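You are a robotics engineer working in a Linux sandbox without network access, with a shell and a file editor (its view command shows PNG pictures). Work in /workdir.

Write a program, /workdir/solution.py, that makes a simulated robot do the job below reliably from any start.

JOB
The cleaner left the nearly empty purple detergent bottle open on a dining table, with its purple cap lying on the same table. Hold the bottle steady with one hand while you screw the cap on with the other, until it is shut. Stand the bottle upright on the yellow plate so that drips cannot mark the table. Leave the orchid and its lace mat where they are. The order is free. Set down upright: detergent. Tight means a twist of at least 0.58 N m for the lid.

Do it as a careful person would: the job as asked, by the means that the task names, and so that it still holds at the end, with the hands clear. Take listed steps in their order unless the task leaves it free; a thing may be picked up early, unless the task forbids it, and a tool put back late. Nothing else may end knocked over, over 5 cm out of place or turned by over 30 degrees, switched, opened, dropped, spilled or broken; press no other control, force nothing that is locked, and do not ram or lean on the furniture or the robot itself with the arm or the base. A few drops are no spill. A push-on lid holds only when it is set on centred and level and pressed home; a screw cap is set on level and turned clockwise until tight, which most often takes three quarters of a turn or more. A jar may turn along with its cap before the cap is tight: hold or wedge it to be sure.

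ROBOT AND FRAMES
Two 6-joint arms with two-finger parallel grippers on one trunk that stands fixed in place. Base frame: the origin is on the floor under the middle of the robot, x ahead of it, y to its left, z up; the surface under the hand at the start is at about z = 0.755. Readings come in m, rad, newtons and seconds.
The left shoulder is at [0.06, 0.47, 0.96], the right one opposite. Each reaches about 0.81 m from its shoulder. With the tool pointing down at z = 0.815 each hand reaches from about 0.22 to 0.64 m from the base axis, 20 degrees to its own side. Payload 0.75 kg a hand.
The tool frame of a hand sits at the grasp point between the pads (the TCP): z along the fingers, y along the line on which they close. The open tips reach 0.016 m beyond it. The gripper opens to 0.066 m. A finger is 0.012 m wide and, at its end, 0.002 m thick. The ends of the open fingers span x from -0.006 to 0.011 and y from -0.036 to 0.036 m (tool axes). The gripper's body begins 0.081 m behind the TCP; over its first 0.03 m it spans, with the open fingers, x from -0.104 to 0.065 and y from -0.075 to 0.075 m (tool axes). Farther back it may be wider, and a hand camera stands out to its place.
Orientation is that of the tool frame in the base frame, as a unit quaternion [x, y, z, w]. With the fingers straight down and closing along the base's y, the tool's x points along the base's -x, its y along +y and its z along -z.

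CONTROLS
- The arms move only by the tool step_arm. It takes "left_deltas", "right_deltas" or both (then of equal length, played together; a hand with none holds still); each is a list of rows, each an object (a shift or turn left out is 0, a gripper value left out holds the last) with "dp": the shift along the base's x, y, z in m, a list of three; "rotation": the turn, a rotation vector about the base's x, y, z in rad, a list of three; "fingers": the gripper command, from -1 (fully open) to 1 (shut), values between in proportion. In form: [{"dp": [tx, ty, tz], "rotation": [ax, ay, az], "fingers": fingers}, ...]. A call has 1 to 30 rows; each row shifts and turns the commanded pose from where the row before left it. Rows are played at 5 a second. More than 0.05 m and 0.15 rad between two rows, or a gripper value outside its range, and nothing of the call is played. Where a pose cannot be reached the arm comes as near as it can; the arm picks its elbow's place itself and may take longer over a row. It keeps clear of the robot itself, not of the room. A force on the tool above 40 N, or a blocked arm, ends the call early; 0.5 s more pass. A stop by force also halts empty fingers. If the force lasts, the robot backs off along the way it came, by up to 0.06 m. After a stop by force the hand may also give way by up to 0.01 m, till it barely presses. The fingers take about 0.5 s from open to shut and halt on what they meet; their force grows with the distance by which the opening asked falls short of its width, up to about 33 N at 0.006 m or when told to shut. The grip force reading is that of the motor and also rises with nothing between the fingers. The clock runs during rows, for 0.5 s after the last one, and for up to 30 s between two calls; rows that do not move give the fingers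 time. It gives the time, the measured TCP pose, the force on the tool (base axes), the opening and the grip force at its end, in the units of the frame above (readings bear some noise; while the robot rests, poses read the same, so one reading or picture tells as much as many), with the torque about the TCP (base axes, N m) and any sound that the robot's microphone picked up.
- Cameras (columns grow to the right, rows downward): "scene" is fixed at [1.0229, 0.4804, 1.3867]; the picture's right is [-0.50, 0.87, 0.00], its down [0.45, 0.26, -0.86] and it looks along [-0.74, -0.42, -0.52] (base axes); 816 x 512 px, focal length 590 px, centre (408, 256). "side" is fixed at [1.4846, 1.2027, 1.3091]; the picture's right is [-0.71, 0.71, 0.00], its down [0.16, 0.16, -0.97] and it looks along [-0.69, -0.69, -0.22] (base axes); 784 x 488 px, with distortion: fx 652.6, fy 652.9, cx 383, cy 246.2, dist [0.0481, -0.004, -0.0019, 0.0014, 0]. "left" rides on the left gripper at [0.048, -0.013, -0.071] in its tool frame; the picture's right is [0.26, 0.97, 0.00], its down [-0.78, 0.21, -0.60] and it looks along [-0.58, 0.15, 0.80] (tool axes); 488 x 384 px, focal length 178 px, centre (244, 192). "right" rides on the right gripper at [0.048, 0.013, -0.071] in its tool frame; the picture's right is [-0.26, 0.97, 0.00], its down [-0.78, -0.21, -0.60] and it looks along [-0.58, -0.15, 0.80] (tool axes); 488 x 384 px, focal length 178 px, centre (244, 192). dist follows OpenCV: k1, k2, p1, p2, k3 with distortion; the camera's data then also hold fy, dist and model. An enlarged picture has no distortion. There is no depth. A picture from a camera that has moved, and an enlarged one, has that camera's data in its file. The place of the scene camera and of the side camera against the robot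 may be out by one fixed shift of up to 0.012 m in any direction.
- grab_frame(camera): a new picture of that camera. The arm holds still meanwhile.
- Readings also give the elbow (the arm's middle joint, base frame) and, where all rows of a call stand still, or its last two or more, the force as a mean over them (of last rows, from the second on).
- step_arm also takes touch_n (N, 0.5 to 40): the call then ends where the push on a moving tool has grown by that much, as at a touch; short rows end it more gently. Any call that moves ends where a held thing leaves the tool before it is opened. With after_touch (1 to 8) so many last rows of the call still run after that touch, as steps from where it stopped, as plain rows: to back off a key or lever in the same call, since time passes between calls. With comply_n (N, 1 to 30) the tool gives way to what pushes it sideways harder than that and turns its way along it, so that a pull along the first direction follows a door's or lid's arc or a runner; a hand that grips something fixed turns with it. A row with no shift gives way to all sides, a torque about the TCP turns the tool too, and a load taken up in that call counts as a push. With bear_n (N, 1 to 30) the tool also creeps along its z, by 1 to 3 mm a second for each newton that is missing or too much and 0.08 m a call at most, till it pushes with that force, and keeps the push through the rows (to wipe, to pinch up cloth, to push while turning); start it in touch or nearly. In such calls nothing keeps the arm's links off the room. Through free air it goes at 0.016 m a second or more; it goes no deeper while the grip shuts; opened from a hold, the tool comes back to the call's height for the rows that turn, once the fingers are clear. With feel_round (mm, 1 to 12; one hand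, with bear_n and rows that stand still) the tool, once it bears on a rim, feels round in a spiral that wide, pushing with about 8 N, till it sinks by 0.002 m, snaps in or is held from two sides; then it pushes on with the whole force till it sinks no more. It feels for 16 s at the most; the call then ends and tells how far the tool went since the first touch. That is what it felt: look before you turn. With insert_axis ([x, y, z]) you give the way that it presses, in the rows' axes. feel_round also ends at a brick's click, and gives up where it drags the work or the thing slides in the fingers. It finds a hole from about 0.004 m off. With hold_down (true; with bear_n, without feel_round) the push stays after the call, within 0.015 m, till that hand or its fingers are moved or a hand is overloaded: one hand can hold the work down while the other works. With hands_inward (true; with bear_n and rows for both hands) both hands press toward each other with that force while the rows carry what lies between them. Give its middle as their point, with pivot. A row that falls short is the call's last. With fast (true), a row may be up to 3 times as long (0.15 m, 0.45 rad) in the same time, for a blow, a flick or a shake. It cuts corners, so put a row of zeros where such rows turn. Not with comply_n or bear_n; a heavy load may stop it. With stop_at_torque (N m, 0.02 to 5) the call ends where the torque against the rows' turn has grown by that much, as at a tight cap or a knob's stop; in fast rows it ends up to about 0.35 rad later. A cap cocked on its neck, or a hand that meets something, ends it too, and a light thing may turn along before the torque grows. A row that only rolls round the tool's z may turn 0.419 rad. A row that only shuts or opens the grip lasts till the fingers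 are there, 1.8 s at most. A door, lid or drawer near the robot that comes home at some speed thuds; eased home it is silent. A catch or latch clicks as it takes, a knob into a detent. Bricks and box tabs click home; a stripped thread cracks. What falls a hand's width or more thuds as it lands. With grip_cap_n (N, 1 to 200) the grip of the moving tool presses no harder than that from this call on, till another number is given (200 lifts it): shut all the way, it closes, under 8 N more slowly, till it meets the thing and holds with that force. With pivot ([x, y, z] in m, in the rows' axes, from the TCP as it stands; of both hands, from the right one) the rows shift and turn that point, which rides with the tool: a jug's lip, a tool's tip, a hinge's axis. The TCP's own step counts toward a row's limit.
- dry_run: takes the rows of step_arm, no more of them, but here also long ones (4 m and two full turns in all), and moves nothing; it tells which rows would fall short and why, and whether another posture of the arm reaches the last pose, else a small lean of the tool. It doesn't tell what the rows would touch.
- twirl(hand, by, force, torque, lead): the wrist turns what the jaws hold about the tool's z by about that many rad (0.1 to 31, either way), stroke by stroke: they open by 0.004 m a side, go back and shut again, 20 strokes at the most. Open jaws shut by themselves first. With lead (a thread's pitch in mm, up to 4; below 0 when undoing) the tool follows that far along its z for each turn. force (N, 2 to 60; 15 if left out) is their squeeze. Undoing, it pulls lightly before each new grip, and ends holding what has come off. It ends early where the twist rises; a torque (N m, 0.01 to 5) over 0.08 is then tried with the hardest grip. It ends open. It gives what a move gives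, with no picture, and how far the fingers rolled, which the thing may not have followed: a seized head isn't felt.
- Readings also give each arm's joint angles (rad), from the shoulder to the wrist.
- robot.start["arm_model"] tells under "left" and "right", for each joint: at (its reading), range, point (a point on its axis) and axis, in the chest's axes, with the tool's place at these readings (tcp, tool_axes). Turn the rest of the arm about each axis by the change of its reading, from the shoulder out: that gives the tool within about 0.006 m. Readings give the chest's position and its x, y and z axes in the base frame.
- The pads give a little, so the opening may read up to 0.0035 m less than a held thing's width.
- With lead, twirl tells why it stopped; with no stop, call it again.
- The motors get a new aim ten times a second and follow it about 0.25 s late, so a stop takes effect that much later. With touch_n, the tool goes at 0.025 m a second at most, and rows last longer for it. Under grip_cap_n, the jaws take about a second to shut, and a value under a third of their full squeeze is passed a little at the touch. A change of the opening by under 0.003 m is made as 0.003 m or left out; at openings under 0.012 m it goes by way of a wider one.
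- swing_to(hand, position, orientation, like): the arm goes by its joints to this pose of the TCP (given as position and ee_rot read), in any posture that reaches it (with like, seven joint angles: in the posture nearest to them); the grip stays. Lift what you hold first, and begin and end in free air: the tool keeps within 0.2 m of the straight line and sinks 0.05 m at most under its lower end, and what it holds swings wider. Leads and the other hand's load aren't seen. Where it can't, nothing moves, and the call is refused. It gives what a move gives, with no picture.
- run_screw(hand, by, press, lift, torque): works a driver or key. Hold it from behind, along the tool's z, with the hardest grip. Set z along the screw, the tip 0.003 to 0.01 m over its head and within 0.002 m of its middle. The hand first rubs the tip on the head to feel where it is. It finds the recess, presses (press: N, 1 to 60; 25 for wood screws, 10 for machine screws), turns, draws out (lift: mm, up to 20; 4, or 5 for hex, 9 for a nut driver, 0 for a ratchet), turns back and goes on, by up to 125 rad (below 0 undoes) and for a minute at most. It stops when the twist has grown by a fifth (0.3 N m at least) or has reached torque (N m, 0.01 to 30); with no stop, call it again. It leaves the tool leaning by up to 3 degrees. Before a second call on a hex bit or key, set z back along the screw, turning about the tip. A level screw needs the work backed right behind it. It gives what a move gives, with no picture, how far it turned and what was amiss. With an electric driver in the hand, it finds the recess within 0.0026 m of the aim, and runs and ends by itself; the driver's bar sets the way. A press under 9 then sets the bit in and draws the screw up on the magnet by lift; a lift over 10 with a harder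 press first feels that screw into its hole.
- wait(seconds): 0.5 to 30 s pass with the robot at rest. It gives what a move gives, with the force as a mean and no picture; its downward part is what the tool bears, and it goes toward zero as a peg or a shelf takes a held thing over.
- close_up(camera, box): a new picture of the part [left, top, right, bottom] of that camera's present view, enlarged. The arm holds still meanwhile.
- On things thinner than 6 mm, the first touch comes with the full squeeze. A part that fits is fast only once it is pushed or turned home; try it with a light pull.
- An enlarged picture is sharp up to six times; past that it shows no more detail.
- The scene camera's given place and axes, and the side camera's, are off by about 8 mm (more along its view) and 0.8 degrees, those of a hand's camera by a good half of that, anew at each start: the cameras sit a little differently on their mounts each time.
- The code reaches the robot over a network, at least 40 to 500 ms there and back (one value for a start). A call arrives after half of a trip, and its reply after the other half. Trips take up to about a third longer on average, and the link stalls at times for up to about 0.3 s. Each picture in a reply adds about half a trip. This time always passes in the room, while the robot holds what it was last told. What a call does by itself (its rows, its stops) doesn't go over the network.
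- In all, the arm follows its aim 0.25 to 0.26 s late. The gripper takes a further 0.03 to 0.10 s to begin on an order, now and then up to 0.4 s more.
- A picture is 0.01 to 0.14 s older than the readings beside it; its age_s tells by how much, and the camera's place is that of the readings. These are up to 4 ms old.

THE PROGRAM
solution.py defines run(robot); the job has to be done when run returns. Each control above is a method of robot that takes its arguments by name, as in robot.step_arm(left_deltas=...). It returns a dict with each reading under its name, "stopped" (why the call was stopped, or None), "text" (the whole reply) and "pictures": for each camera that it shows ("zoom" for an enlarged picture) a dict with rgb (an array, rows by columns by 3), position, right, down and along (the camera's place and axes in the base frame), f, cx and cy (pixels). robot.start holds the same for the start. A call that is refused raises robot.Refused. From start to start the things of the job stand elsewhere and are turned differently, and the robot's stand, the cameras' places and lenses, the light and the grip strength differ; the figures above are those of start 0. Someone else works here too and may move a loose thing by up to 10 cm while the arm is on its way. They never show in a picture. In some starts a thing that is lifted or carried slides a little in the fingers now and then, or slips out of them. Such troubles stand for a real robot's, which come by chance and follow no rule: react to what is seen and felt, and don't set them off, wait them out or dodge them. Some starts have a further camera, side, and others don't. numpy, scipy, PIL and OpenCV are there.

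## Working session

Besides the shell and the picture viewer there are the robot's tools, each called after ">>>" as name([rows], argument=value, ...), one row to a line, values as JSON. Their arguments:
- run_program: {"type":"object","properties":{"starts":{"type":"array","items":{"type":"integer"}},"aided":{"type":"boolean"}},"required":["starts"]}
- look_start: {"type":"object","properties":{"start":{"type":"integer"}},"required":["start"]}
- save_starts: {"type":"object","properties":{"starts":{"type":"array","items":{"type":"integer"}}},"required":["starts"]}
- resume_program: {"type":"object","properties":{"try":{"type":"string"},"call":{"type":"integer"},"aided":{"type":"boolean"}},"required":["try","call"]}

Start 0 reads:
clock: 0.0
left_position: [0.3145, 0.1636, 1.0894]
left_ee_rot: [0.0, 1.0, 0.004, -0.003]
left_wrist_force: [-0.3, 0.4, -0.8]
left_torque: [-0.04, -0.01, -0.03]
left_width: 0.066
left_grip_force: 0.1
left_joint angles: [0.878, 0.148, 0.0, 1.285, 0.0, 1.719, 0.876]
left_elbow: [0.126, 0.3909, 1.2477]
right_position: [0.2805, -0.0735, 1.0876]
right_ee_rot: [-0.001, 1.0, -0.006, -0.003]
right_wrist_force: [0.0, 0.6, 1.2]
right_torque: [-0.04, -0.02, 0.0]
right_width: 0.066
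right_grip_force: 0.0
right_joint angles: [1.063, 0.372, 0.0, 0.965, 0.0, 1.819, 1.061]
right_elbow: [0.1401, -0.3262, 1.2181]
chest position: [0.0, -0.0001, 0.96]
chest axes: [[1.0, 0.0002, 0.0], [-0.0002, 1.0, 0.0], [0.0, 0.0, 1.0]]
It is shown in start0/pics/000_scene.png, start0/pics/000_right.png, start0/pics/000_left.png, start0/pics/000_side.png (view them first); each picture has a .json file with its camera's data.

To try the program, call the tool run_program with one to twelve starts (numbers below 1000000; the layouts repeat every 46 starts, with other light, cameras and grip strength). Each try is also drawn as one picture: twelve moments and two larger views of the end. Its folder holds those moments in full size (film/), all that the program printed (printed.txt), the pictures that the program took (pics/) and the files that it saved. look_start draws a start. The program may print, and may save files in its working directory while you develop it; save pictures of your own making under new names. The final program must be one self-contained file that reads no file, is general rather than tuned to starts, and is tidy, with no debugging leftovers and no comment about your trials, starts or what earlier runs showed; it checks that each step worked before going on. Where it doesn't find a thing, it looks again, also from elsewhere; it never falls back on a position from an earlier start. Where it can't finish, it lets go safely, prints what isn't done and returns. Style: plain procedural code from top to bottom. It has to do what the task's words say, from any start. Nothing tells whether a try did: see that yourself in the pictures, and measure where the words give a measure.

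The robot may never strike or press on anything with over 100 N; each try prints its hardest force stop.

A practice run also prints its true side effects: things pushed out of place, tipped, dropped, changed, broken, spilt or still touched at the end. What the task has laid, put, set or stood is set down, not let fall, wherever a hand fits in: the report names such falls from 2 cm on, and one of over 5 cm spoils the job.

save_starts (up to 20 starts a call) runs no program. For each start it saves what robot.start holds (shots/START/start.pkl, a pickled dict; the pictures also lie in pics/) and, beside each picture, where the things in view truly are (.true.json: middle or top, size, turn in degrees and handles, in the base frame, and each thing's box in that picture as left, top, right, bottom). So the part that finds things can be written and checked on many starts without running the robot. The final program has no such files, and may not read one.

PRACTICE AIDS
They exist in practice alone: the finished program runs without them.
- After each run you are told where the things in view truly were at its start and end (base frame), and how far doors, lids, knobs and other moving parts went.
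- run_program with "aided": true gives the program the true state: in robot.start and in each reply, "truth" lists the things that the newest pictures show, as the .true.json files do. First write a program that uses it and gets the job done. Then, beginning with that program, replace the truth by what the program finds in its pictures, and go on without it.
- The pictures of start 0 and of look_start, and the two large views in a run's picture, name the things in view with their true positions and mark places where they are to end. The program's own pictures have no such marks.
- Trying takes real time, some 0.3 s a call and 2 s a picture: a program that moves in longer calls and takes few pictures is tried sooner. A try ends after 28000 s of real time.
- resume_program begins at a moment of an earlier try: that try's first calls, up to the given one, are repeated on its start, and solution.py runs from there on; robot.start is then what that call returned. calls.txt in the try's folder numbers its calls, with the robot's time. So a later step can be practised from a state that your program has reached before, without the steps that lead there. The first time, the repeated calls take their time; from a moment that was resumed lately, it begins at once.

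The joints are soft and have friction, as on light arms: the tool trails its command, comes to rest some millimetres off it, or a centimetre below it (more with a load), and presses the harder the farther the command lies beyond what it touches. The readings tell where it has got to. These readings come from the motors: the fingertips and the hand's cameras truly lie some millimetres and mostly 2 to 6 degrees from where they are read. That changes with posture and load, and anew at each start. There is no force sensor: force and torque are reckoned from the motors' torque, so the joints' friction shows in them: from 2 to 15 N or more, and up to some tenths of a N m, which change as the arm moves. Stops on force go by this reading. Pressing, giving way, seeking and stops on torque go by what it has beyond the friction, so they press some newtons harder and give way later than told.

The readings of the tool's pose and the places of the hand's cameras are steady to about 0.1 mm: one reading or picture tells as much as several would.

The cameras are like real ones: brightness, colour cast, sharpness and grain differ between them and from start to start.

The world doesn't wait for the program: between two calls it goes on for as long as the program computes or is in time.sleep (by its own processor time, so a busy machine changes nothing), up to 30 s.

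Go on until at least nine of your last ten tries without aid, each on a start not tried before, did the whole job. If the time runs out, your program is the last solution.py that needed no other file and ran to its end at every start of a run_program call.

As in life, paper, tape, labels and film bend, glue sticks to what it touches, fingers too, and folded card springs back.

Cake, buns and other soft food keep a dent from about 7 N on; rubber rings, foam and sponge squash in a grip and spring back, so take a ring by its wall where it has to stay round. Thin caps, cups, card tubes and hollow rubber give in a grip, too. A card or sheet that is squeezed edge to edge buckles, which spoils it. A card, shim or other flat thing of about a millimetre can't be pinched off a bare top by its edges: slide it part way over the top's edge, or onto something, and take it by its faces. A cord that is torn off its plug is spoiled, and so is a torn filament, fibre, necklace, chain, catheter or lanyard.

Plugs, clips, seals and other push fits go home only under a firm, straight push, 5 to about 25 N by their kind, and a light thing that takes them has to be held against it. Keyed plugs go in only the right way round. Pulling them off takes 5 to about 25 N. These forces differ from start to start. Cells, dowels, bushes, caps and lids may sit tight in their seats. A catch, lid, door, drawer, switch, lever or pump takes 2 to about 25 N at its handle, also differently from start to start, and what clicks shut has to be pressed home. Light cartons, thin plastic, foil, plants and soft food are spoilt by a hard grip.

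```bash
cd /workdir; ls -laR . | head -50; cat start0/pics/*.json; nproc; free -g; python3 -V
```

```text
.:
total 16
drwxr-xr-x  4 agent agent 4096 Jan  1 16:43 .
drwxr-xr-x 22 root  root  4096 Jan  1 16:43 ..
drwxr-xr-x  2 agent agent 4096 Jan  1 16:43 pics
drwxr-xr-x  3 agent agent 4096 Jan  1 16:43 start0

./pics:
total 8
drwxr-xr-x 2 agent agent 4096 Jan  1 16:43 .
drwxr-xr-x 4 agent agent 4096 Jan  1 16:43 ..

./start0:
total 12
drwxr-xr-x 3 agent agent 4096 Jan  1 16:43 .
drwxr-xr-x 4 agent agent 4096 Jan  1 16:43 ..
drwxr-xr-x 2 agent agent 4096 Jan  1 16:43 pics

./start0/pics:
total 1768
drwxr-xr-x 2 agent agent   4096 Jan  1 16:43 .
drwxr-xr-x 3 agent agent   4096 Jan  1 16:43 ..
-rw-r--r-- 1 agent agent    198 Jan  1  1970 000_left.json
-rw-r--r-- 1 agent agent 261547 Jan  1  1970 000_left.png
-rw-r--r-- 1 agent agent    198 Jan  1  1970 000_right.json
-rw-r--r-- 1 agent agent 279825 Jan  1  1970 000_right.png
-rw-r--r-- 1 agent agent    198 Jan  1  1970 000_scene.json
-rw-r--r-- 1 agent agent 687522 Jan  1  1970 000_scene.png
-rw-r--r-- 1 agent agent    275 Jan  1  1970 000_side.json
-rw-r--r-- 1 agent agent 550918 Jan  1  1970 000_side.png
{"position": [0.2669, 0.1504, 1.1594], "right": [-0.2559, 0.9666, 0.0112], "down": [0.7802, 0.1998, 0.5929], "along": [0.5709, 0.1604, -0.8053], "f": 178.0, "cx": 244.0, "cy": 192.0, "age_s": 0.055}{"position": [0.2334, -0.0596, 1.1578], "right": [0.2543, 0.967, -0.0125], "down": [0.781, -0.1978, 0.5923], "along": [0.5704, -0.1604, -0.8056], "f": 178.0, "cx": 244.0, "cy": 192.0, "age_s": 0.04}{"position": [1.0229, 0.4804, 1.3867], "right": [-0.4962, 0.8682, 0.0], "down": [0.4498, 0.2571, -0.8553], "along": [-0.7426, -0.4244, -0.5181], "f": 590.4, "cx": 408.0, "cy": 256.0, "age_s": 0.089}{"position": [1.4846, 1.2027, 1.3091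], "right": [-0.7088, 0.7054, 0.0], "down": [0.1571, 0.1579, -0.9749], "along": [-0.6877, -0.691, -0.2227], "f": 652.6, "cx": 383.0, "cy": 246.2, "fy": 652.9, "dist": [0.0481, -0.004, -0.0019, 0.0014, 0], "model": "radial", "age_s": 0.068}2
               total        used        free      shared  buff/cache   available
Mem:               3           0           3           0           0           3
Swap:              0           0           0
Python 3.13.15
```

View /workdir/start0/pics/000_scene.png

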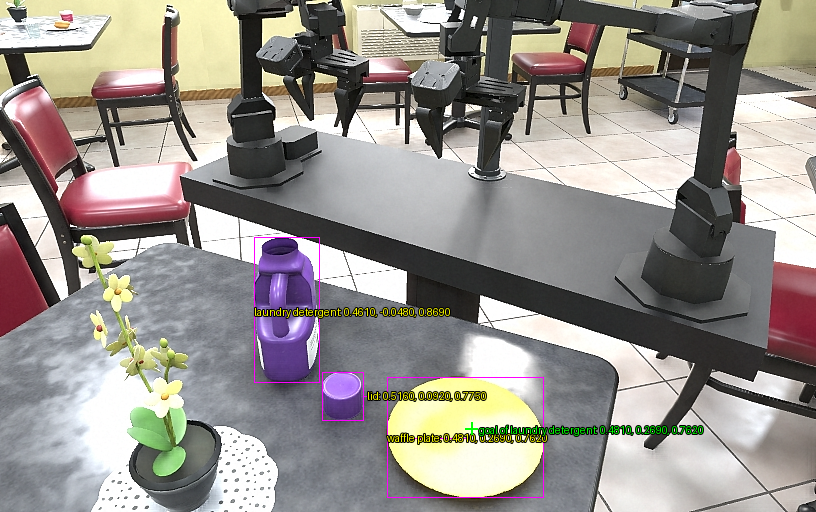

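View /workdir/start0/pics/000_right.png

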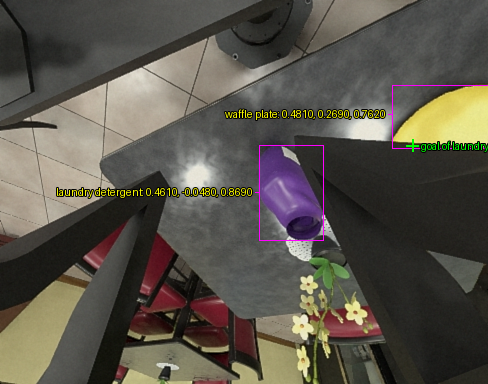

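View /workdir/start0/pics/000_left.png

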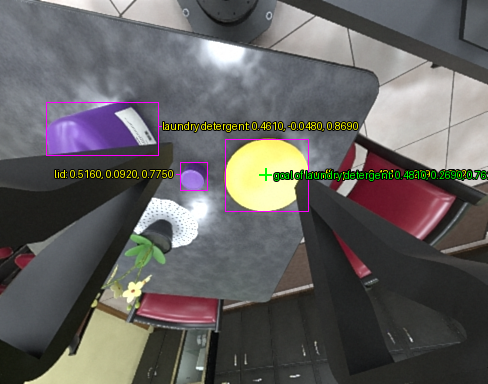

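View /workdir/start0/pics/000_side.png

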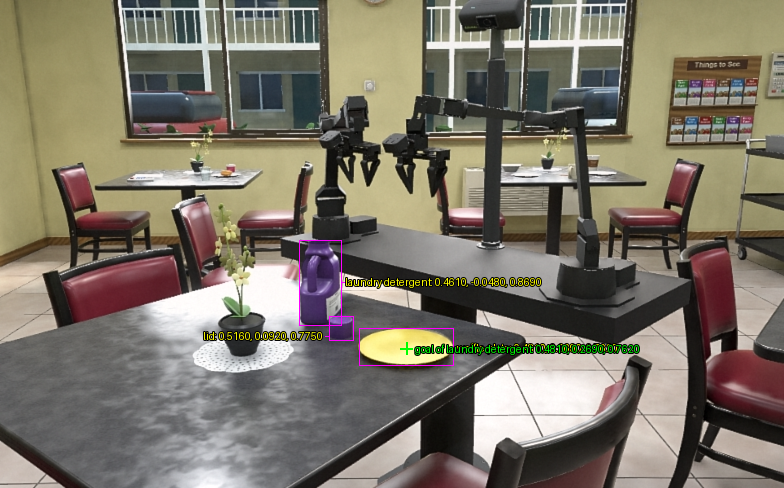

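>>> save_starts(starts=[0,1,2,3,4,5,6,7,8,9,10,11,12,13,14,15,16,17,18,19])

```text
shots/0: start.pkl, pics/000_scene.true.json, pics/000_right.true.json, pics/000_left.true.json, pics/000_side.true.json
shots/1: start.pkl, pics/000_scene.true.json, pics/000_right.true.json, pics/000_left.true.json, pics/000_side.true.json
shots/2: start.pkl, pics/000_scene.true.json, pics/000_right.true.json, pics/000_left.true.json, pics/000_side.true.json
shots/3: start.pkl, pics/000_scene.true.json, pics/000_right.true.json, pics/000_left.true.json, pics/000_side.true.json
shots/4: start.pkl, pics/000_scene.true.json, pics/000_right.true.json, pics/000_left.true.json, pics/000_side.true.json
shots/5: start.pkl, pics/000_scene.true.json, pics/000_right.true.json, pics/000_left.true.json, pics/000_side.true.json
shots/6: start.pkl, pics/000_scene.true.json, pics/000_right.true.json, pics/000_left.true.json, pics/000_side.true.json
shots/7: start.pkl, pics/000_scene.true.json, pics/000_right.true.json, pics/000_left.true.json, pics/000_side.true.json
shots/8: start.pkl, pics/000_scene.true.json, pics/000_right.true.json, pics/000_left.true.json, pics/000_side.true.json
shots/9: start.pkl, pics/000_scene.true.json, pics/000_right.true.json, pics/000_left.true.json, pics/000_side.true.json
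shots/10: start.pkl, pics/000_scene.true.json, pics/000_right.true.json, pics/000_left.true.json, pics/000_side.true.json
shots/11: start.pkl, pics/000_scene.true.json, pics/000_right.true.json, pics/000_left.true.json, pics/000_side.true.json
shots/12: start.pkl, pics/000_scene.true.json, pics/000_right.true.json, pics/000_left.true.json, pics/000_side.true.json
shots/13: start.pkl, pics/000_scene.true.json, pics/000_right.true.json, pics/000_left.true.json, pics/000_side.true.json
shots/14: start.pkl, pics/000_scene.true.json, pics/000_right.true.json, pics/000_left.true.json, pics/000_side.true.json
shots/15: start.pkl, pics/000_scene.true.json, pics/000_right.true.json, pics/000_left.true.json, pics/000_side.true.json
shots/16: start.pkl, pics/000_scene.true.json, pics/000_right.true.json, pics/000_left.true.json, pics/000_side.true.json
shots/17: start.pkl, pics/000_scene.true.json, pics/000_right.true.json, pics/000_left.true.json, pics/000_side.true.json
shots/18: start.pkl, pics/000_scene.true.json, pics/000_right.true.json, pics/000_left.true.json, pics/000_side.true.json
shots/19: start.pkl, pics/000_scene.true.json, pics/000_right.true.json, pics/000_left.true.json, pics/000_side.true.json
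```

```bash
cd /workdir; ls shots shots/0 shots/0/pics; cat shots/0/pics/*scene*.true.json; python3 -c "
import pickle
d=pickle.load(open('shots/0/start.pkl','rb'))
for k,v in d.items():
    if k=='pictures':
        for c,p in v.items(): print(c,{a:(b.shape if hasattr(b,'shape') else b) for a,b in p.items()})
    else: print(k,':',v)
"; pip list 2>/dev/null
```

```text
shots:
0
1
10
11
12
13
14
15
16
17
18
19
2
3
4
5
6
7
8
9

shots/0:
pics
start.pkl

shots/0/pics:
000_left.json
000_left.png
000_left.true.json
000_right.json
000_right.png
000_right.true.json
000_scene.json
000_scene.png
000_scene.true.json
000_side.json
000_side.png
000_side.true.json
{"time_s": 0.0, "things": [{"name": "laundry detergent", "centre": [0.461, -0.048, 0.869], "size": [0.15, 0.085, 0.228], "yaw": 32.0, "tilt": 0, "foot_top_z": [0.755, 0.983], "handles": [[0.511, -0.016, 0.874]], "box": [254, 237, 319, 382]}, {"name": "waffle plate", "centre": [0.481, 0.269, 0.762], "size": [0.21, 0.21, 0.016], "yaw": -135.0, "tilt": 0, "foot_top_z": [0.755, 0.77], "box": [387, 377, 543, 497]}, {"name": "lid", "centre": [0.516, 0.092, 0.775], "size": [0.058, 0.058, 0.04], "yaw": -135.0, "tilt": 0, "foot_top_z": [0.755, 0.795], "box": [322, 372, 363, 420]}]}stopped : None
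text : clock: 0.0
left_position: [0.3145, 0.1636, 1.0894]
left_ee_rot: [0.0, 1.0, 0.004, -0.003]
left_wrist_force: [-0.3, 0.4, -0.8]
left_torque: [-0.04, -0.01, -0.03]
left_width: 0.066
left_grip_force: 0.1
left_joint angles: [0.878, 0.148, 0.0, 1.285, 0.0, 1.719, 0.876]
left_elbow: [0.126, 0.3909, 1.2477]
right_position: [0.2805, -0.0735, 1.0876]
right_ee_rot: [-0.001, 1.0, -0.006, -0.003]
right_wrist_force: [0.0, 0.6, 1.2]
right_torque: [-0.04, -0.02, 0.0]
right_width: 0.066
right_grip_force: 0.0
right_joint angles: [1.063, 0.372, 0.0, 0.965, 0.0, 1.819, 1.061]
right_elbow: [0.1401, -0.3262, 1.2181]
chest position: [0.0, -0.0001, 0.96]
chest axes: [[1.0, 0.0002, 0.0], [-0.0002, 1.0, 0.0], [0.0, 0.0, 1.0]]
clock : 0.0
left_position : [0.3145, 0.1636, 1.0894]
left_ee_rot : [0.0, 1.0, 0.004, -0.003]
left_wrist_force : [-0.3, 0.4, -0.8]
left_torque : [-0.04, -0.01, -0.03]
left_width : 0.066
left_grip_force : 0.1
left_joint angles : [0.878, 0.148, 0.0, 1.285, 0.0, 1.719, 0.876]
left_elbow : [0.126, 0.3909, 1.2477]
right_position : [0.2805, -0.0735, 1.0876]
right_ee_rot : [-0.001, 1.0, -0.006, -0.003]
right_wrist_force : [0.0, 0.6, 1.2]
right_torque : [-0.04, -0.02, 0.0]
right_width : 0.066
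right_grip_force : 0.0
right_joint angles : [1.063, 0.372, 0.0, 0.965, 0.0, 1.819, 1.061]
right_elbow : [0.1401, -0.3262, 1.2181]
chest position : [0.0, -0.0001, 0.96]
chest axes : [[1.0, 0.0002, 0.0], [-0.0002, 1.0, 0.0], [0.0, 0.0, 1.0]]
scene {'position': (3,), 'right': (3,), 'down': (3,), 'along': (3,), 'f': 590.4, 'cx': 408.0, 'cy': 256.0, 'age_s': 0.089, 'rgb': (512, 816, 3)}
right {'position': (3,), 'right': (3,), 'down': (3,), 'along': (3,), 'f': 178.0, 'cx': 244.0, 'cy': 192.0, 'age_s': 0.04, 'rgb': (384, 488, 3)}
left {'position': (3,), 'right': (3,), 'down': (3,), 'along': (3,), 'f': 178.0, 'cx': 244.0, 'cy': 192.0, 'age_s': 0.055, 'rgb': (384, 488, 3)}
side {'position': (3,), 'right': (3,), 'down': (3,), 'along': (3,), 'f': 652.6, 'cx': 383.0, 'cy': 246.2, 'fy': 652.9, 'dist': (5,), 'model': 'radial', 'age_s': 0.068, 'rgb': (488, 784, 3)}
arm_model : {'left': {'at': [0.8779, 0.14835, 0.0, 1.28404, -0.00035, 1.71932, 0.8765], 'range': [[-3.05433, 3.05433], [-1.81514, 1.22173], [0.0, 0.0], [0.03491, 3.10669], [-3.05433, 3.05433], [-1.8326, 2.19911], [-3.05433, 3.05433]], 'point': [[0.06, 0.47, -0.048], [0.06, 0.47, 0.0], [0.06, 0.47, 0.0], [0.1259, 0.3906, 0.2879], [0.2525, 0.2382, 0.3155], [0.3157, 0.1619, 0.3293], [0.3151, 0.1628, 0.2245]], 'axis': [[0.0, 0.0, -1.0], [0.7694, 0.6388, 0.0], [0.0, 0.0, 0.0], [0.7694, 0.6388, 0.0], [-0.6326, 0.7621, -0.1379], [0.7694, 0.6388, 0.0003], [0.0063, -0.0081, 0.9999]], 'slides': [False, False, False, False, False, False, False], 'tcp': [0.3146, 0.1636, 0.1295], 'tool_axes': [[-1.0, 0.0005, 0.0055], [0.0006, 1.0, 0.0081], [-0.0055, 0.0081, -1.0]]}, 'right': {'at': [1.06325, 0.37263, 0.0, 0.96429, 0.00035, 1.81898, 1.06151], 'range': [[-3.05433, 3.05433], [-1.81514, 1.22173], [0.0, 0.0], [0.03491, 3.10669], [-3.05433, 3.05433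], [-1.8326, 2.19911], [-3.05433, 3.05433]], 'point': [[0.06, -0.47, -0.0481], [0.06, -0.47, 0.0], [0.06, -0.47, 0.0], [0.14, -0.3261, 0.2577], [0.2346, -0.1561, 0.3041], [0.2819, -0.071, 0.3272], [0.2811, -0.0723, 0.2225]], 'axis': [[0.0, 0.0, 1.0], [-0.8739, 0.486, 0.0], [0.0, 0.0, 0.0], [-0.8739, 0.486, 0.0], [0.4728, 0.8502, 0.2317], [-0.874, 0.486, 0.0003], [-0.0072, -0.0124, -0.9999]], 'slides': [False, False, False, False, False, False, False], 'tcp': [0.2805, -0.0735, 0.1275], 'tool_axes': [[-1.0, -0.001, 0.0064], [-0.0011, 0.9999, -0.0124], [-0.0064, -0.0124, -0.9999]]}}
```

```bash
cd /workdir; cat > summ.py <<'E'
import pickle,json,glob,sys,numpy as np
from PIL import Image
S=sorted(int(p.split('/')[1]) for p in glob.glob('shots/*'))
for s in S:
    d=pickle.load(open(f'shots/{s}/start.pkl','rb'))
    th={}
    for f in glob.glob(f'shots/{s}/pics/*.true.json'):
        for t in json.load(open(f))['things']: th[t['name']]=t
    print(s,list(d['pictures']),d['left_position'],d['right_position'],np.round(d['pictures']['scene']['position'],2),d['pictures']['scene']['f'],d['pictures']['scene']['rgb'].shape, d['arm_model']['left']['point'][1],d['chest position'])
    for n,t in th.items(): print('    ',n,t['centre'],t['size'],t['yaw'],t['tilt'],t['foot_top_z'],t.get('handles'))
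E
python3 summ.py; python3 -c "
from PIL import Image
for k in range(2):
    W=Image.new('RGB',(1836,1536))
    for i in range(12):
        s=k*12+i
        if s>19: break
        im=Image.open(f'shots/{s}/pics/000_scene.png').resize((612,384)); W.paste(im,(i%3*612,i//3*384))
    W.save(f'/tmp/m{k}.png')
"; python3 -c "import cv2,scipy,numpy;print(cv2.__version__,scipy.__version__,numpy.__version__)"; which gcc g++; python3 -c "import matplotlib"
```

```text
0 ['scene', 'right', 'left', 'side'] [0.3145, 0.1636, 1.0894] [0.2805, -0.0735, 1.0876] [1.02 0.48 1.39] 590.4 (512, 816, 3) [0.06, 0.47, 0.0] [0.0, -0.0001, 0.96]
     laundry detergent [0.461, -0.048, 0.869] [0.15, 0.085, 0.228] 32.0 0 [0.755, 0.983] [[0.511, -0.016, 0.874]]
     waffle plate [0.481, 0.269, 0.762] [0.21, 0.21, 0.016] -135.0 0 [0.755, 0.77] None
     lid [0.516, 0.092, 0.775] [0.058, 0.058, 0.04] -135.0 0 [0.755, 0.795] None
1 ['scene', 'right', 'left', 'side'] [0.3792, 0.2963, 1.0896] [0.3006, -0.4702, 1.1579] [0.78 0.55 1.7 ] 457.6 (512, 816, 3) [0.06, 0.47, 0.0] [-0.0001, -0.0001, 0.96]
     laundry detergent [0.429, 0.056, 0.869] [0.15, 0.085, 0.228] -82.0 0 [0.755, 0.983] [[0.438, -0.003, 0.874]]
     waffle plate [0.481, 0.339, 0.762] [0.21, 0.21, 0.016] -135.0 0 [0.755, 0.77] None
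     lid [0.516, 0.163, 0.775] [0.058, 0.058, 0.04] -135.0 0 [0.755, 0.795] None
2 ['scene', 'right', 'left', 'side'] [0.3008, 0.1879, 1.0891] [0.282, -0.0674, 1.0879] [ 0.63 -0.52  1.52] 703.4 (512, 816, 3) [0.06, 0.47, 0.0] [0.0001, -0.0001, 0.96]
     laundry detergent [0.493, -0.039, 0.869] [0.15, 0.085, 0.228] 162.0 0 [0.755, 0.983] [[0.436, -0.02, 0.874]]
     waffle plate [0.516, 0.304, 0.762] [0.21, 0.21, 0.016] -135.0 0 [0.755, 0.77] None
     lid [0.552, 0.127, 0.775] [0.058, 0.058, 0.04] -135.0 0 [0.755, 0.795] None
3 ['scene', 'right', 'left', 'side'] [0.3293, 0.2583, 1.09] [0.3004, -0.4705, 1.1583] [0.95 0.52 1.53] 545.5 (512, 816, 3) [0.06, 0.47, 0.0] [-0.0001, 0.0, 0.96]
     laundry detergent [0.388, 0.053, 0.869] [0.15, 0.085, 0.228] 162.0 0 [0.755, 0.983] [[0.332, 0.071, 0.874]]
     waffle plate [0.445, 0.304, 0.762] [0.21, 0.21, 0.016] -135.0 0 [0.755, 0.77] None
     lid [0.481, 0.127, 0.775] [0.058, 0.058, 0.04] -135.0 0 [0.755, 0.795] None
4 ['scene', 'right', 'left', 'side'] [0.3112, 0.1701, 1.0891] [0.2864, -0.0452, 1.0875] [0.94 0.18 1.68] 703.4 (512, 816, 3) [0.06, 0.47, 0.0] [0.0, 0.0, 0.9601]
     laundry detergent [0.502, -0.052, 0.869] [0.15, 0.085, 0.228] -119.0 0 [0.755, 0.983] [[0.473, -0.104, 0.874]]
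     waffle plate [0.516, 0.304, 0.762] [0.21, 0.21, 0.016] -135.0 0 [0.755, 0.77] None
     lid [0.552, 0.127, 0.775] [0.058, 0.058, 0.04] -135.0 0 [0.755, 0.795] None
5 ['scene', 'right', 'left', 'side'] [0.334, 0.2521, 1.0895] [0.2846, -0.0579, 1.0879] [ 1.   -0.1   1.64] 703.4 (512, 816, 3) [0.06, 0.47, 0.0] [0.0001, -0.0, 0.9599]
     laundry detergent [0.48, -0.083, 0.869] [0.15, 0.085, 0.228] 61.0 0 [0.755, 0.983] [[0.509, -0.03, 0.874]]
     waffle plate [0.552, 0.339, 0.762] [0.21, 0.21, 0.016] -135.0 0 [0.755, 0.77] None
     lid [0.587, 0.163, 0.775] [0.058, 0.058, 0.04] -135.0 0 [0.755, 0.795] None
6 ['scene', 'right', 'left', 'side'] [0.3383, 0.2457, 1.0895] [0.2733, -0.0983, 1.0882] [ 0.92 -0.35  1.46] 703.4 (512, 816, 3) [0.06, 0.47, 0.0] [0.0, -0.0001, 0.9602]
     laundry detergent [0.419, -0.044, 0.869] [0.15, 0.085, 0.228] -68.0 0 [0.755, 0.983] [[0.441, -0.1, 0.874]]
     waffle plate [0.481, 0.269, 0.762] [0.21, 0.21, 0.016] -135.0 0 [0.755, 0.77] None
     lid [0.516, 0.092, 0.775] [0.058, 0.058, 0.04] -135.0 0 [0.755, 0.795] None
7 ['scene', 'right', 'left', 'side'] [0.307, 0.1771, 1.0888] [0.2846, -0.0565, 1.0874] [ 0.66 -0.38  1.66] 703.4 (512, 816, 3) [0.06, 0.47, 0.0] [-0.0001, -0.0001, 0.9601]
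     laundry detergent [0.46, -0.026, 0.869] [0.15, 0.085, 0.228] -5.0 0 [0.755, 0.983] [[0.52, -0.032, 0.874]]
     waffle plate [0.552, 0.339, 0.762] [0.21, 0.21, 0.016] -135.0 0 [0.755, 0.77] None
     lid [0.587, 0.163, 0.775] [0.058, 0.058, 0.04] -135.0 0 [0.755, 0.795] None
8 ['scene', 'right', 'left', 'side'] [0.3319, 0.2956, 1.1347] [0.3006, -0.4697, 1.1582] [ 1.   -0.17  1.72] 670.5 (512, 816, 3) [0.06, 0.47, 0.0] [-0.0001, 0.0, 0.9599]
     laundry detergent [0.414, 0.018, 0.869] [0.15, 0.085, 0.228] 69.0 0 [0.755, 0.983] [[0.436, 0.074, 0.874]]
     waffle plate [0.481, 0.339, 0.762] [0.21, 0.21, 0.016] -135.0 0 [0.755, 0.77] None
     lid [0.516, 0.163, 0.775] [0.058, 0.058, 0.04] -135.0 0 [0.755, 0.795] None
9 ['scene', 'right', 'left', 'side'] [0.3143, 0.2768, 1.1614] [0.2816, -0.0703, 1.0877] [0.88 0.13 1.7 ] 703.4 (512, 816, 3) [0.06, 0.47, 0.0] [0.0, -0.0001, 0.9601]
     laundry detergent [0.387, -0.018, 0.869] [0.15, 0.085, 0.228] -178.0 0 [0.755, 0.983] [[0.327, -0.02, 0.874]]
     waffle plate [0.481, 0.339, 0.762] [0.21, 0.21, 0.016] -135.0 0 [0.755, 0.77] None
     lid [0.516, 0.163, 0.775] [0.058, 0.058, 0.04] -135.0 0 [0.755, 0.795] None
10 ['scene', 'right', 'left', 'side'] [0.3438, 0.238, 1.089] [0.2846, -0.0577, 1.0876] [ 0.96 -0.13  1.52] 703.4 (512, 816, 3) [0.06, 0.47, 0.0] [-0.0, -0.0001, 0.9602]
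     laundry detergent [0.433, -0.021, 0.869] [0.15, 0.085, 0.228] -131.0 0 [0.755, 0.983] [[0.394, -0.065, 0.874]]
     waffle plate [0.481, 0.269, 0.762] [0.21, 0.21, 0.016] -135.0 0 [0.755, 0.77] None
     lid [0.516, 0.092, 0.775] [0.058, 0.058, 0.04] -135.0 0 [0.755, 0.795] None
11 ['scene', 'right', 'left', 'side'] [0.2826, 0.2141, 1.1288] [0.2868, -0.0409, 1.0877] [0.59 0.86 1.44] 471.9 (512, 816, 3) [0.06, 0.47, 0.0] [0.0001, 0.0, 0.96]
     laundry detergent [0.457, -0.03, 0.869] [0.15, 0.085, 0.228] 147.0 0 [0.755, 0.983] [[0.407, 0.003, 0.874]]
     waffle plate [0.552, 0.339, 0.762] [0.21, 0.21, 0.016] -135.0 0 [0.755, 0.77] None
12 ['scene', 'right', 'left', 'side'] [0.2923, 0.2006, 1.1408] [0.2851, -0.0535, 1.0873] [1.07 0.88 1.67] 703.4 (512, 816, 3) [0.06, 0.47, 0.0] [-0.0, -0.0001, 0.9601]
     laundry detergent [0.47, 0.008, 0.869] [0.15, 0.085, 0.228] -22.0 0 [0.755, 0.983] [[0.525, -0.015, 0.874]]
     waffle plate [0.481, 0.339, 0.762] [0.21, 0.21, 0.016] -135.0 0 [0.755, 0.77] None
     lid [0.516, 0.163, 0.775] [0.058, 0.058, 0.04] -135.0 0 [0.755, 0.795] None
13 ['scene', 'right', 'left', 'side'] [0.3057, 0.1792, 1.0891] [0.2788, -0.0806, 1.0884] [0.74 0.82 1.43] 477.8 (512, 816, 3) [0.06, 0.47, 0.0] [0.0001, 0.0, 0.9601]
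     laundry detergent [0.456, -0.025, 0.869] [0.15, 0.085, 0.228] 69.0 0 [0.755, 0.983] [[0.477, 0.031, 0.874]]
     waffle plate [0.552, 0.339, 0.762] [0.21, 0.21, 0.016] -135.0 0 [0.755, 0.77] None
     lid [0.587, 0.163, 0.775] [0.058, 0.058, 0.04] -135.0 0 [0.755, 0.795] None
14 ['scene', 'right', 'left', 'side'] [0.3301, 0.2571, 1.0895] [0.2838, -0.0592, 1.0878] [1.14 0.61 1.8 ] 703.4 (512, 816, 3) [0.06, 0.47, 0.0] [0.0, 0.0001, 0.9601]
     laundry detergent [0.378, 0.006, 0.869] [0.15, 0.085, 0.228] -26.0 0 [0.755, 0.983] [[0.431, -0.021, 0.874]]
     waffle plate [0.481, 0.339, 0.762] [0.21, 0.21, 0.016] -135.0 0 [0.755, 0.77] None
     lid [0.516, 0.163, 0.775] [0.058, 0.058, 0.04] -135.0 0 [0.755, 0.795] None
15 ['scene', 'right', 'left', 'side'] [0.3043, 0.1816, 1.0886] [0.2794, -0.0771, 1.0883] [ 0.67 -0.35  1.69] 703.4 (512, 816, 3) [0.06, 0.47, 0.0] [0.0001, -0.0002, 0.9601]
     laundry detergent [0.453, -0.081, 0.869] [0.15, 0.085, 0.228] -83.0 0 [0.755, 0.983] [[0.46, -0.14, 0.874]]
     waffle plate [0.516, 0.304, 0.762] [0.21, 0.21, 0.016] -135.0 0 [0.755, 0.77] None
     lid [0.552, 0.127, 0.775] [0.058, 0.058, 0.04] -135.0 0 [0.755, 0.795] None
16 ['scene', 'right', 'left', 'side'] [0.3713, 0.2871, 1.0892] [0.2792, -0.0797, 1.0888] [ 0.84 -0.3   1.55] 703.4 (512, 816, 3) [0.06, 0.47, 0.0] [-0.0, -0.0002, 0.9601]
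     laundry detergent [0.429, -0.006, 0.869] [0.15, 0.085, 0.228] 92.0 0 [0.755, 0.983] [[0.426, 0.054, 0.874]]
     waffle plate [0.481, 0.269, 0.762] [0.21, 0.21, 0.016] -135.0 0 [0.755, 0.77] None
     lid [0.516, 0.092, 0.775] [0.058, 0.058, 0.04] -135.0 0 [0.755, 0.795] None
17 ['scene', 'right', 'left', 'side'] [0.3686, 0.2846, 1.0896] [0.2895, -0.0178, 1.0875] [ 0.96 -0.14  1.57] 703.4 (512, 816, 3) [0.06, 0.47, 0.0] [0.0001, -0.0001, 0.96]
     laundry detergent [0.426, 0.021, 0.869] [0.15, 0.085, 0.228] -19.0 0 [0.755, 0.983] [[0.482, 0.002, 0.874]]
     waffle plate [0.516, 0.304, 0.762] [0.21, 0.21, 0.016] -135.0 0 [0.755, 0.77] None
     lid [0.552, 0.127, 0.775] [0.058, 0.058, 0.04] -135.0 0 [0.755, 0.795] None
18 ['scene', 'right', 'left', 'side'] [0.3018, 0.1851, 1.1237] [0.2736, -0.0964, 1.0886] [ 0.8  -0.35  1.57] 703.4 (512, 816, 3) [0.06, 0.47, 0.0] [-0.0002, -0.0001, 0.96]
     laundry detergent [0.466, -0.078, 0.869] [0.15, 0.085, 0.228] -145.0 0 [0.755, 0.983] [[0.417, -0.112, 0.874]]
     waffle plate [0.481, 0.269, 0.762] [0.21, 0.21, 0.016] -135.0 0 [0.755, 0.77] None
     lid [0.516, 0.092, 0.775] [0.058, 0.058, 0.04] -135.0 0 [0.755, 0.795] None
19 ['scene', 'right', 'left', 'side'] [0.2627, 0.1236, 1.0887] [0.3586, -0.6796, 1.0772] [1.03 0.33 1.71] 586.8 (512, 816, 3) [0.06, 0.47, 0.0] [-0.0001, 0.0001, 0.9601]
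     laundry detergent [0.503, -0.076, 0.869] [0.15, 0.085, 0.228] -138.0 0 [0.755, 0.983] [[0.458, -0.115, 0.874]]
     waffle plate [0.516, 0.304, 0.762] [0.21, 0.21, 0.016] -135.0 0 [0.755, 0.77] None
     lid [0.552, 0.127, 0.775] [0.058, 0.058, 0.04] -135.0 0 [0.755, 0.795] None
4.12.0 1.16.1 2.3.5which: no gcc in (/usr/local/sbin:/usr/local/bin:/usr/sbin:/usr/bin:/sbin:/bin)
which: no g++ in (/usr/local/sbin:/usr/local/bin:/usr/sbin:/usr/bin:/sbin:/bin)
Traceback (most recent call last):
  File "<string>", line 1, in <module>
    import matplotlib
ModuleNotFoundError: No module named 'matplotlib'
```

View /tmp/m0.png

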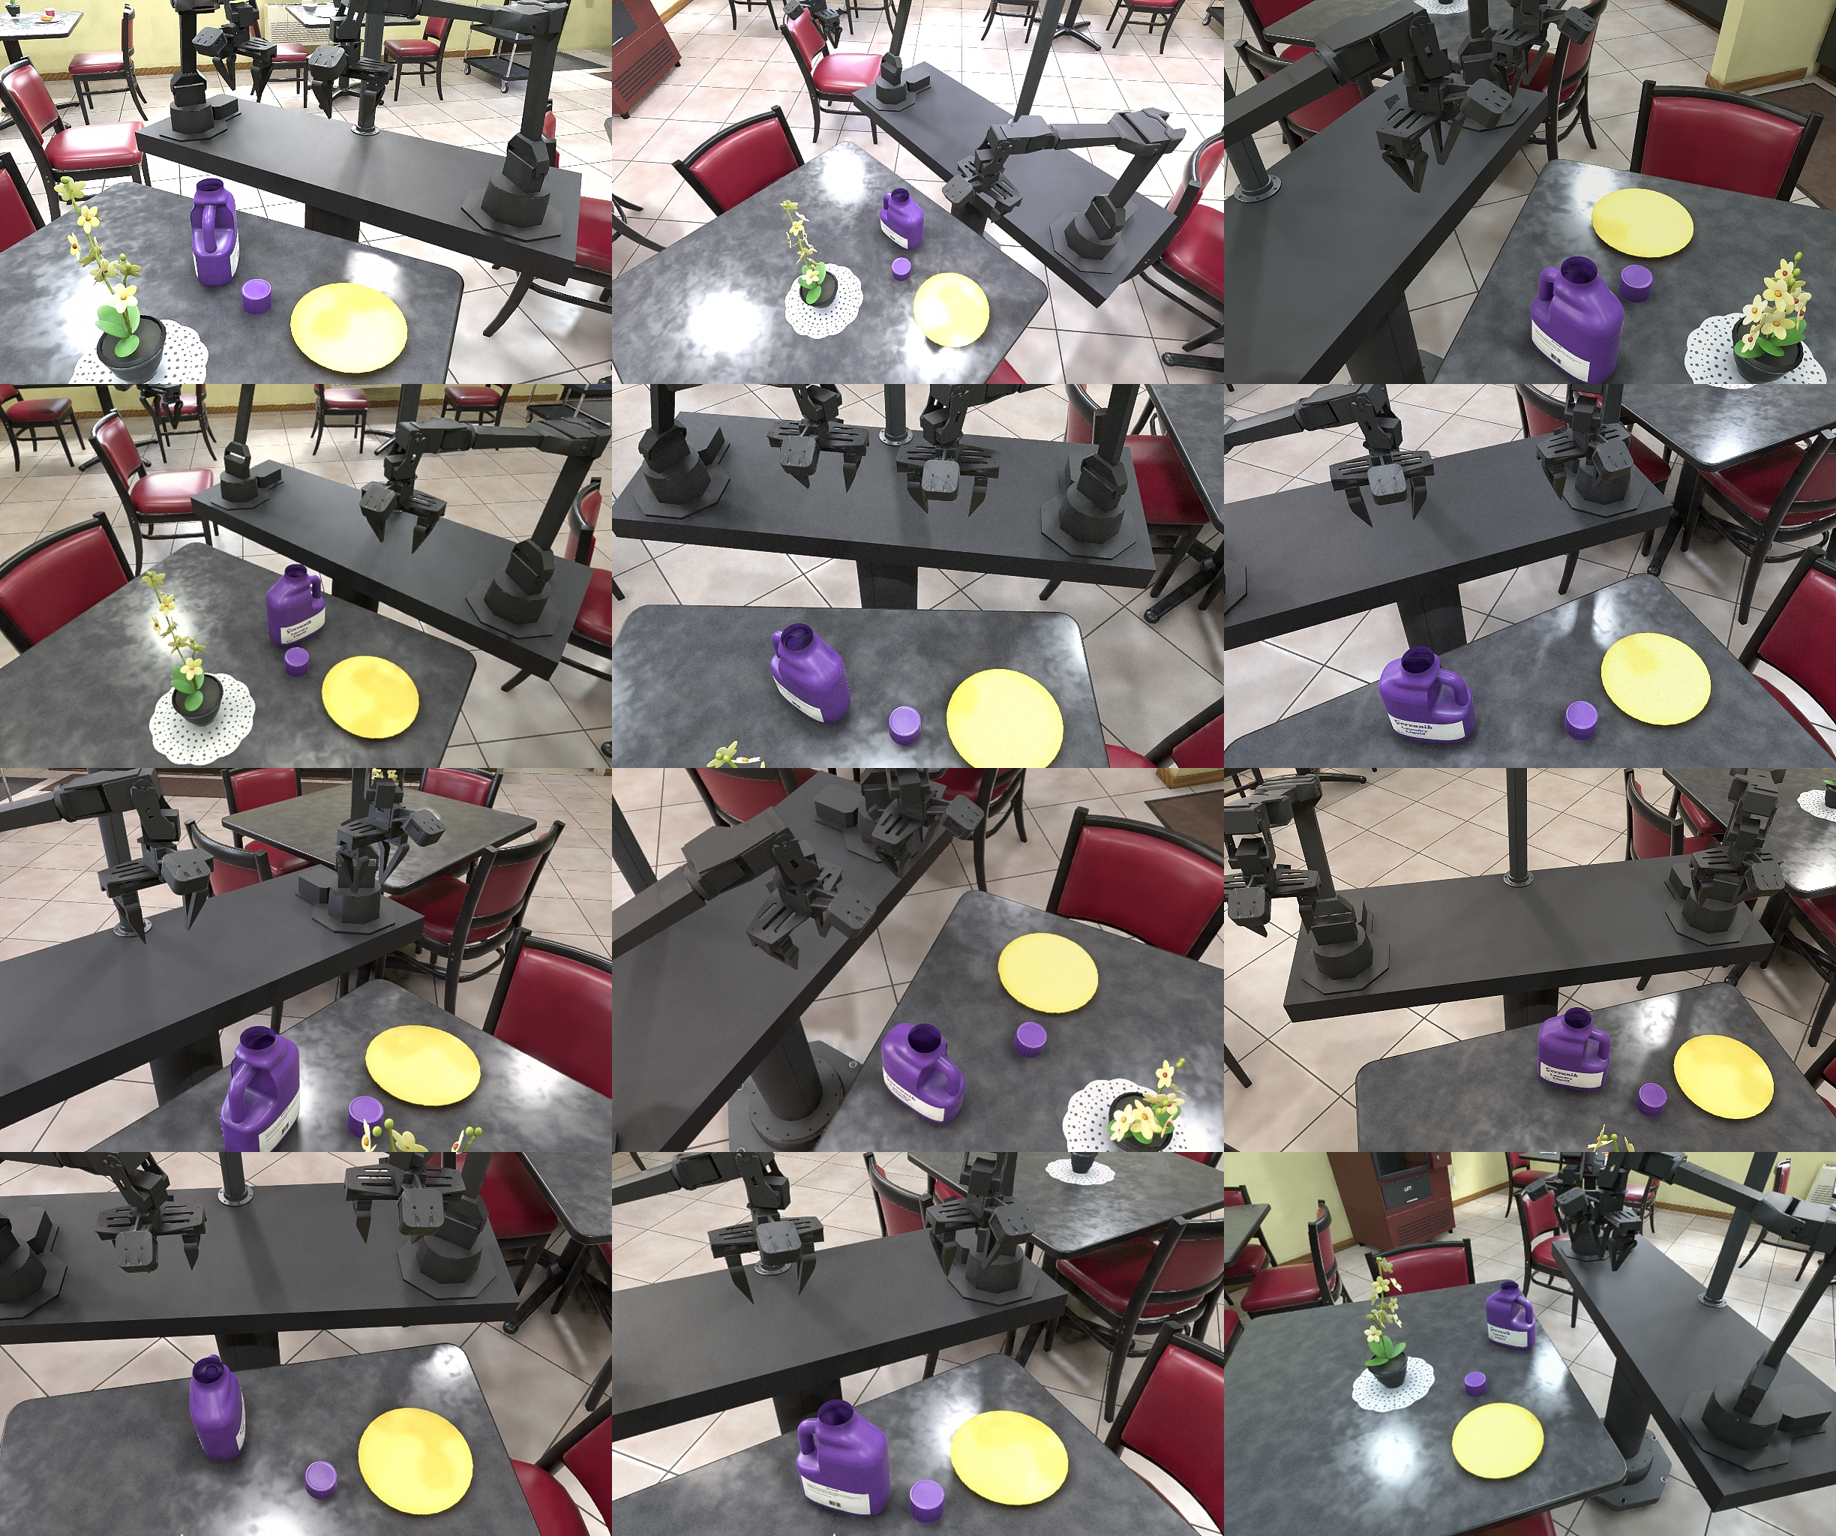

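View /tmp/m1.png

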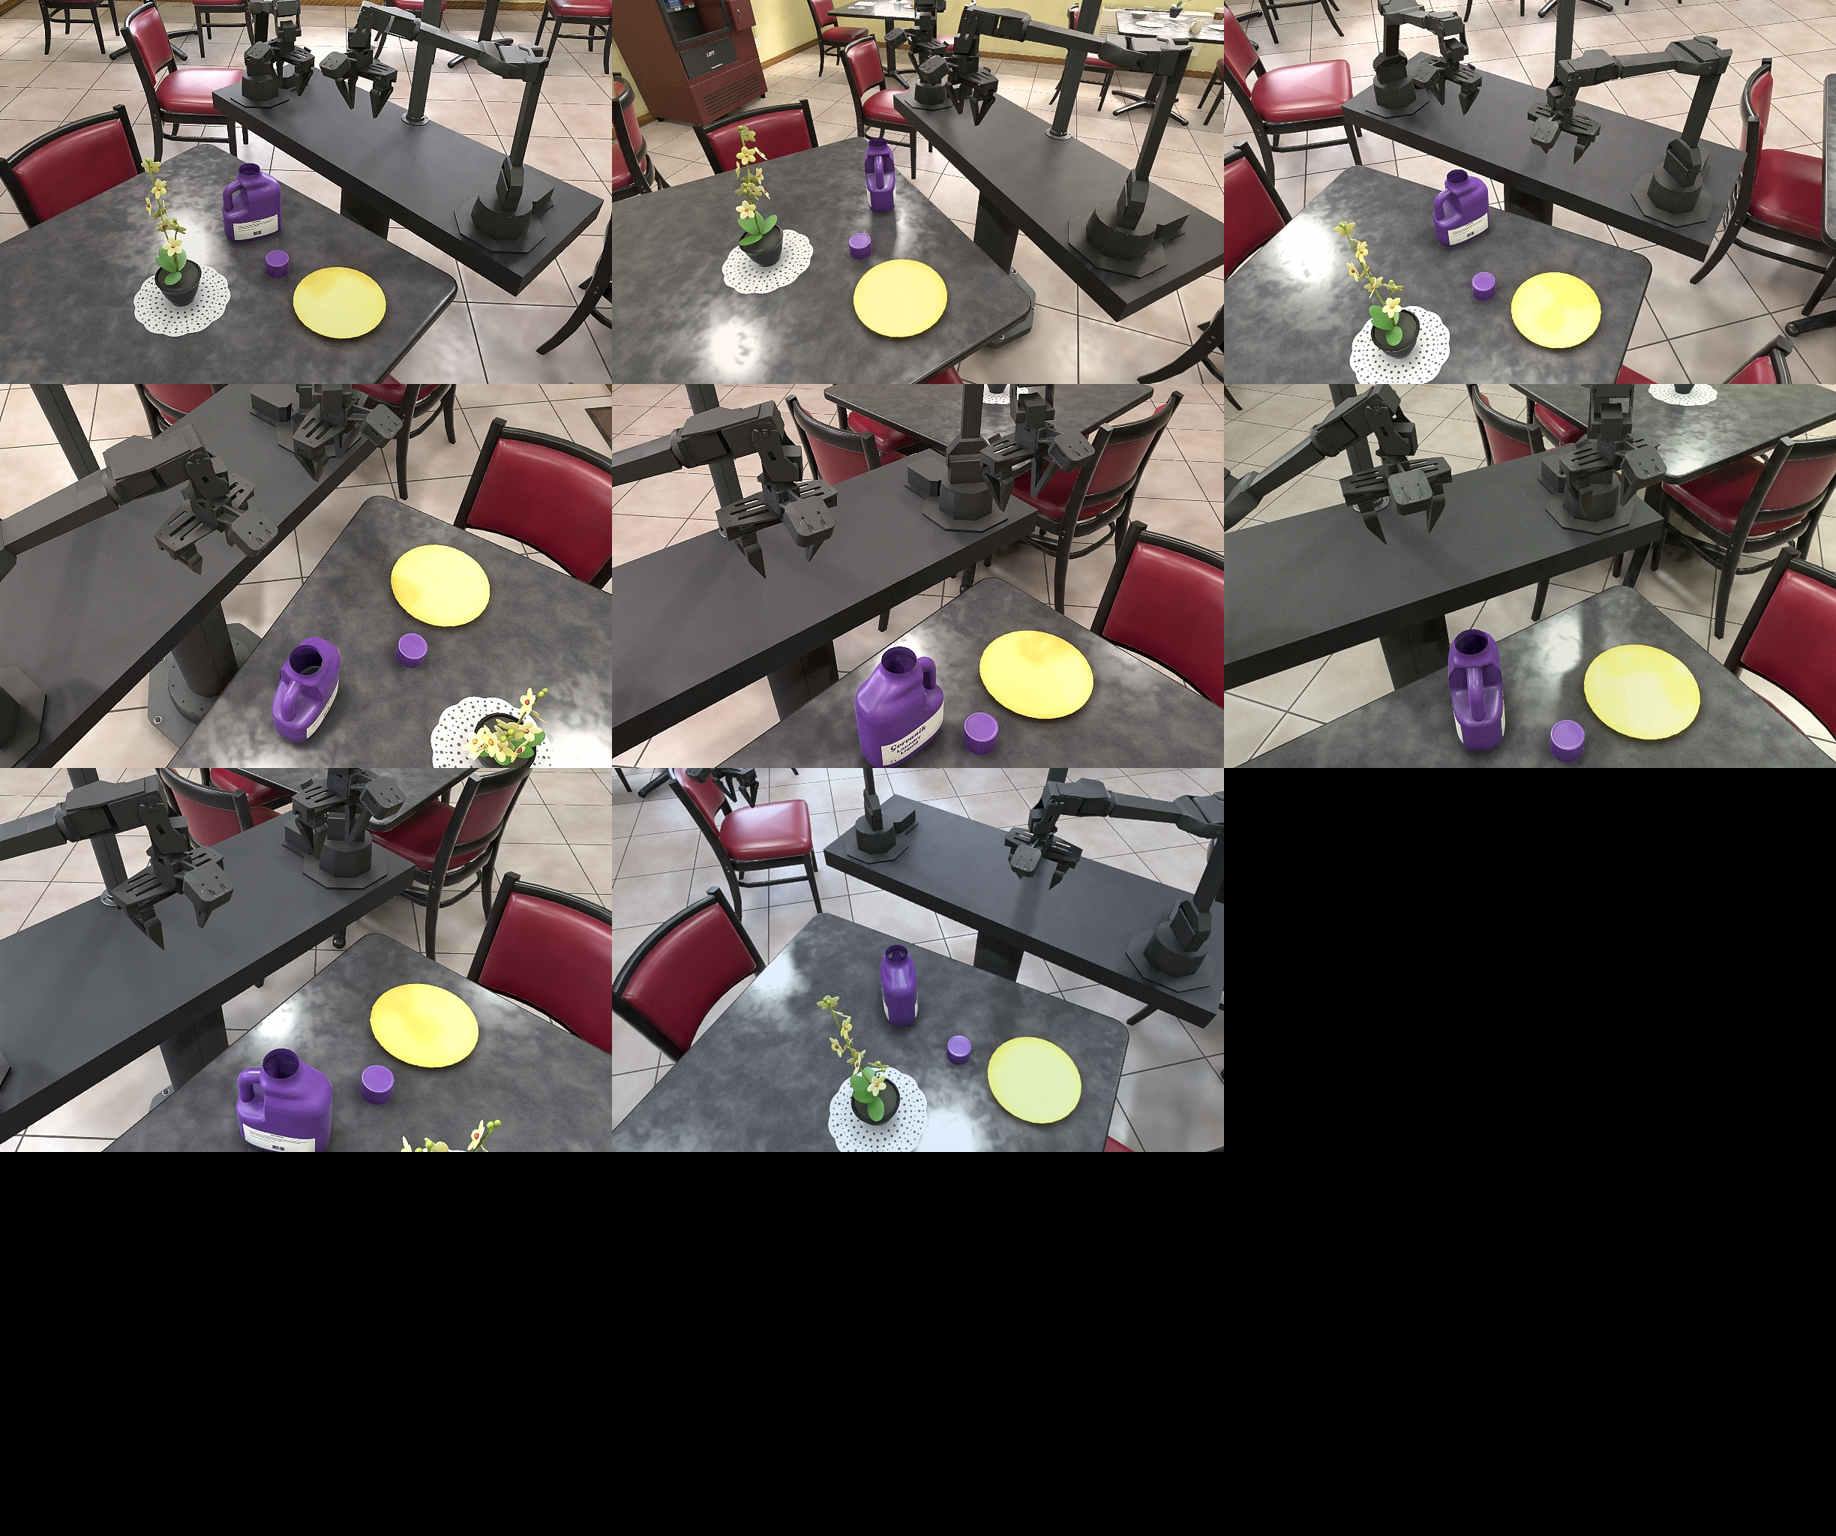

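```bash
cd /workdir; cat > solution.py <<'E'
import numpy as np, pickle, os, sys
def run(robot):
    print(os.getcwd(), sys.version, os.listdir('.'), os.path.exists('/workdir/summ.py'))
    print([a for a in dir(robot) if not a.startswith('__')])
    s=robot.start
    print(s['truth'])
    def box(p,c,h):
        d=np.array(c)-p['position']; z=d@p['along']; u=p['cx']+p['f']*(d@p['right'])/z; v=p['cy']+p['f']*(d@p['down'])/z
        r=h*p['f']/z
        H,W=p['rgb'].shape[:2]
        return [int(max(0,u-r)),int(max(0,v-r)),int(min(W,u+r)),int(min(H,v+r))]
    T={}
    tr=s['truth']
    for t in (tr if isinstance(tr,list) else tr['things']): T[t['name']]=t
    for cam in ('scene','side'):
        p=s['pictures'][cam]
        r=robot.close_up(camera=cam,box=box(p,T['laundry detergent']['centre'],0.14))
        print(r['text']); print({k:(v.shape if k=='rgb' else v) for k,v in r['pictures']['zoom'].items()})
    r=robot.close_up(camera='scene',box=box(s['pictures']['scene'],T['lid']['centre'],0.05))
    c=np.array(T['laundry detergent']['centre'])+[0,0,0.1]
    r=robot.close_up(camera='scene',box=box(s['pictures']['scene'],c,0.06))
    r=robot.close_up(camera='left',box=[100,100,350,300])
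    r=robot.step_arm(left_deltas=[{'dp':[0.02,0.01,0]}]*5)
    print(r['text']); print(list(r), list(r['pictures']))
    for i in range(3):
        r=robot.step_arm(left_deltas=[{'dp':[0,0,0]}]*2)
        print(r['clock'],r['left_position'],r['left_ee_rot'],r['left_wrist_force'])
    for i in range(6):
        r=robot.step_arm(left_deltas=[{'dp':[0.002,0,0]}]*1)
        print(r['clock'],r['left_position'],r['left_ee_rot'],r['left_wrist_force'])
    for i in range(6):
        r=robot.step_arm(left_deltas=[{'dp':[0,0,0.002]}]*1)
        print(r['clock'],r['left_position'],r['left_ee_rot'],r['left_wrist_force'])
    r=robot.dry_run(left_deltas=[{'dp':[0.1,0,0]}]*5)
    print(r)
    r=robot.wait(seconds=1)
    print(r['text'])
    r=robot.step_arm(left_deltas=[{'fingers':1}]*3)
    print(r['text'])
    r=robot.grab_frame(camera='left')
    print(r['text'])
E
```

```text
(no output)
```

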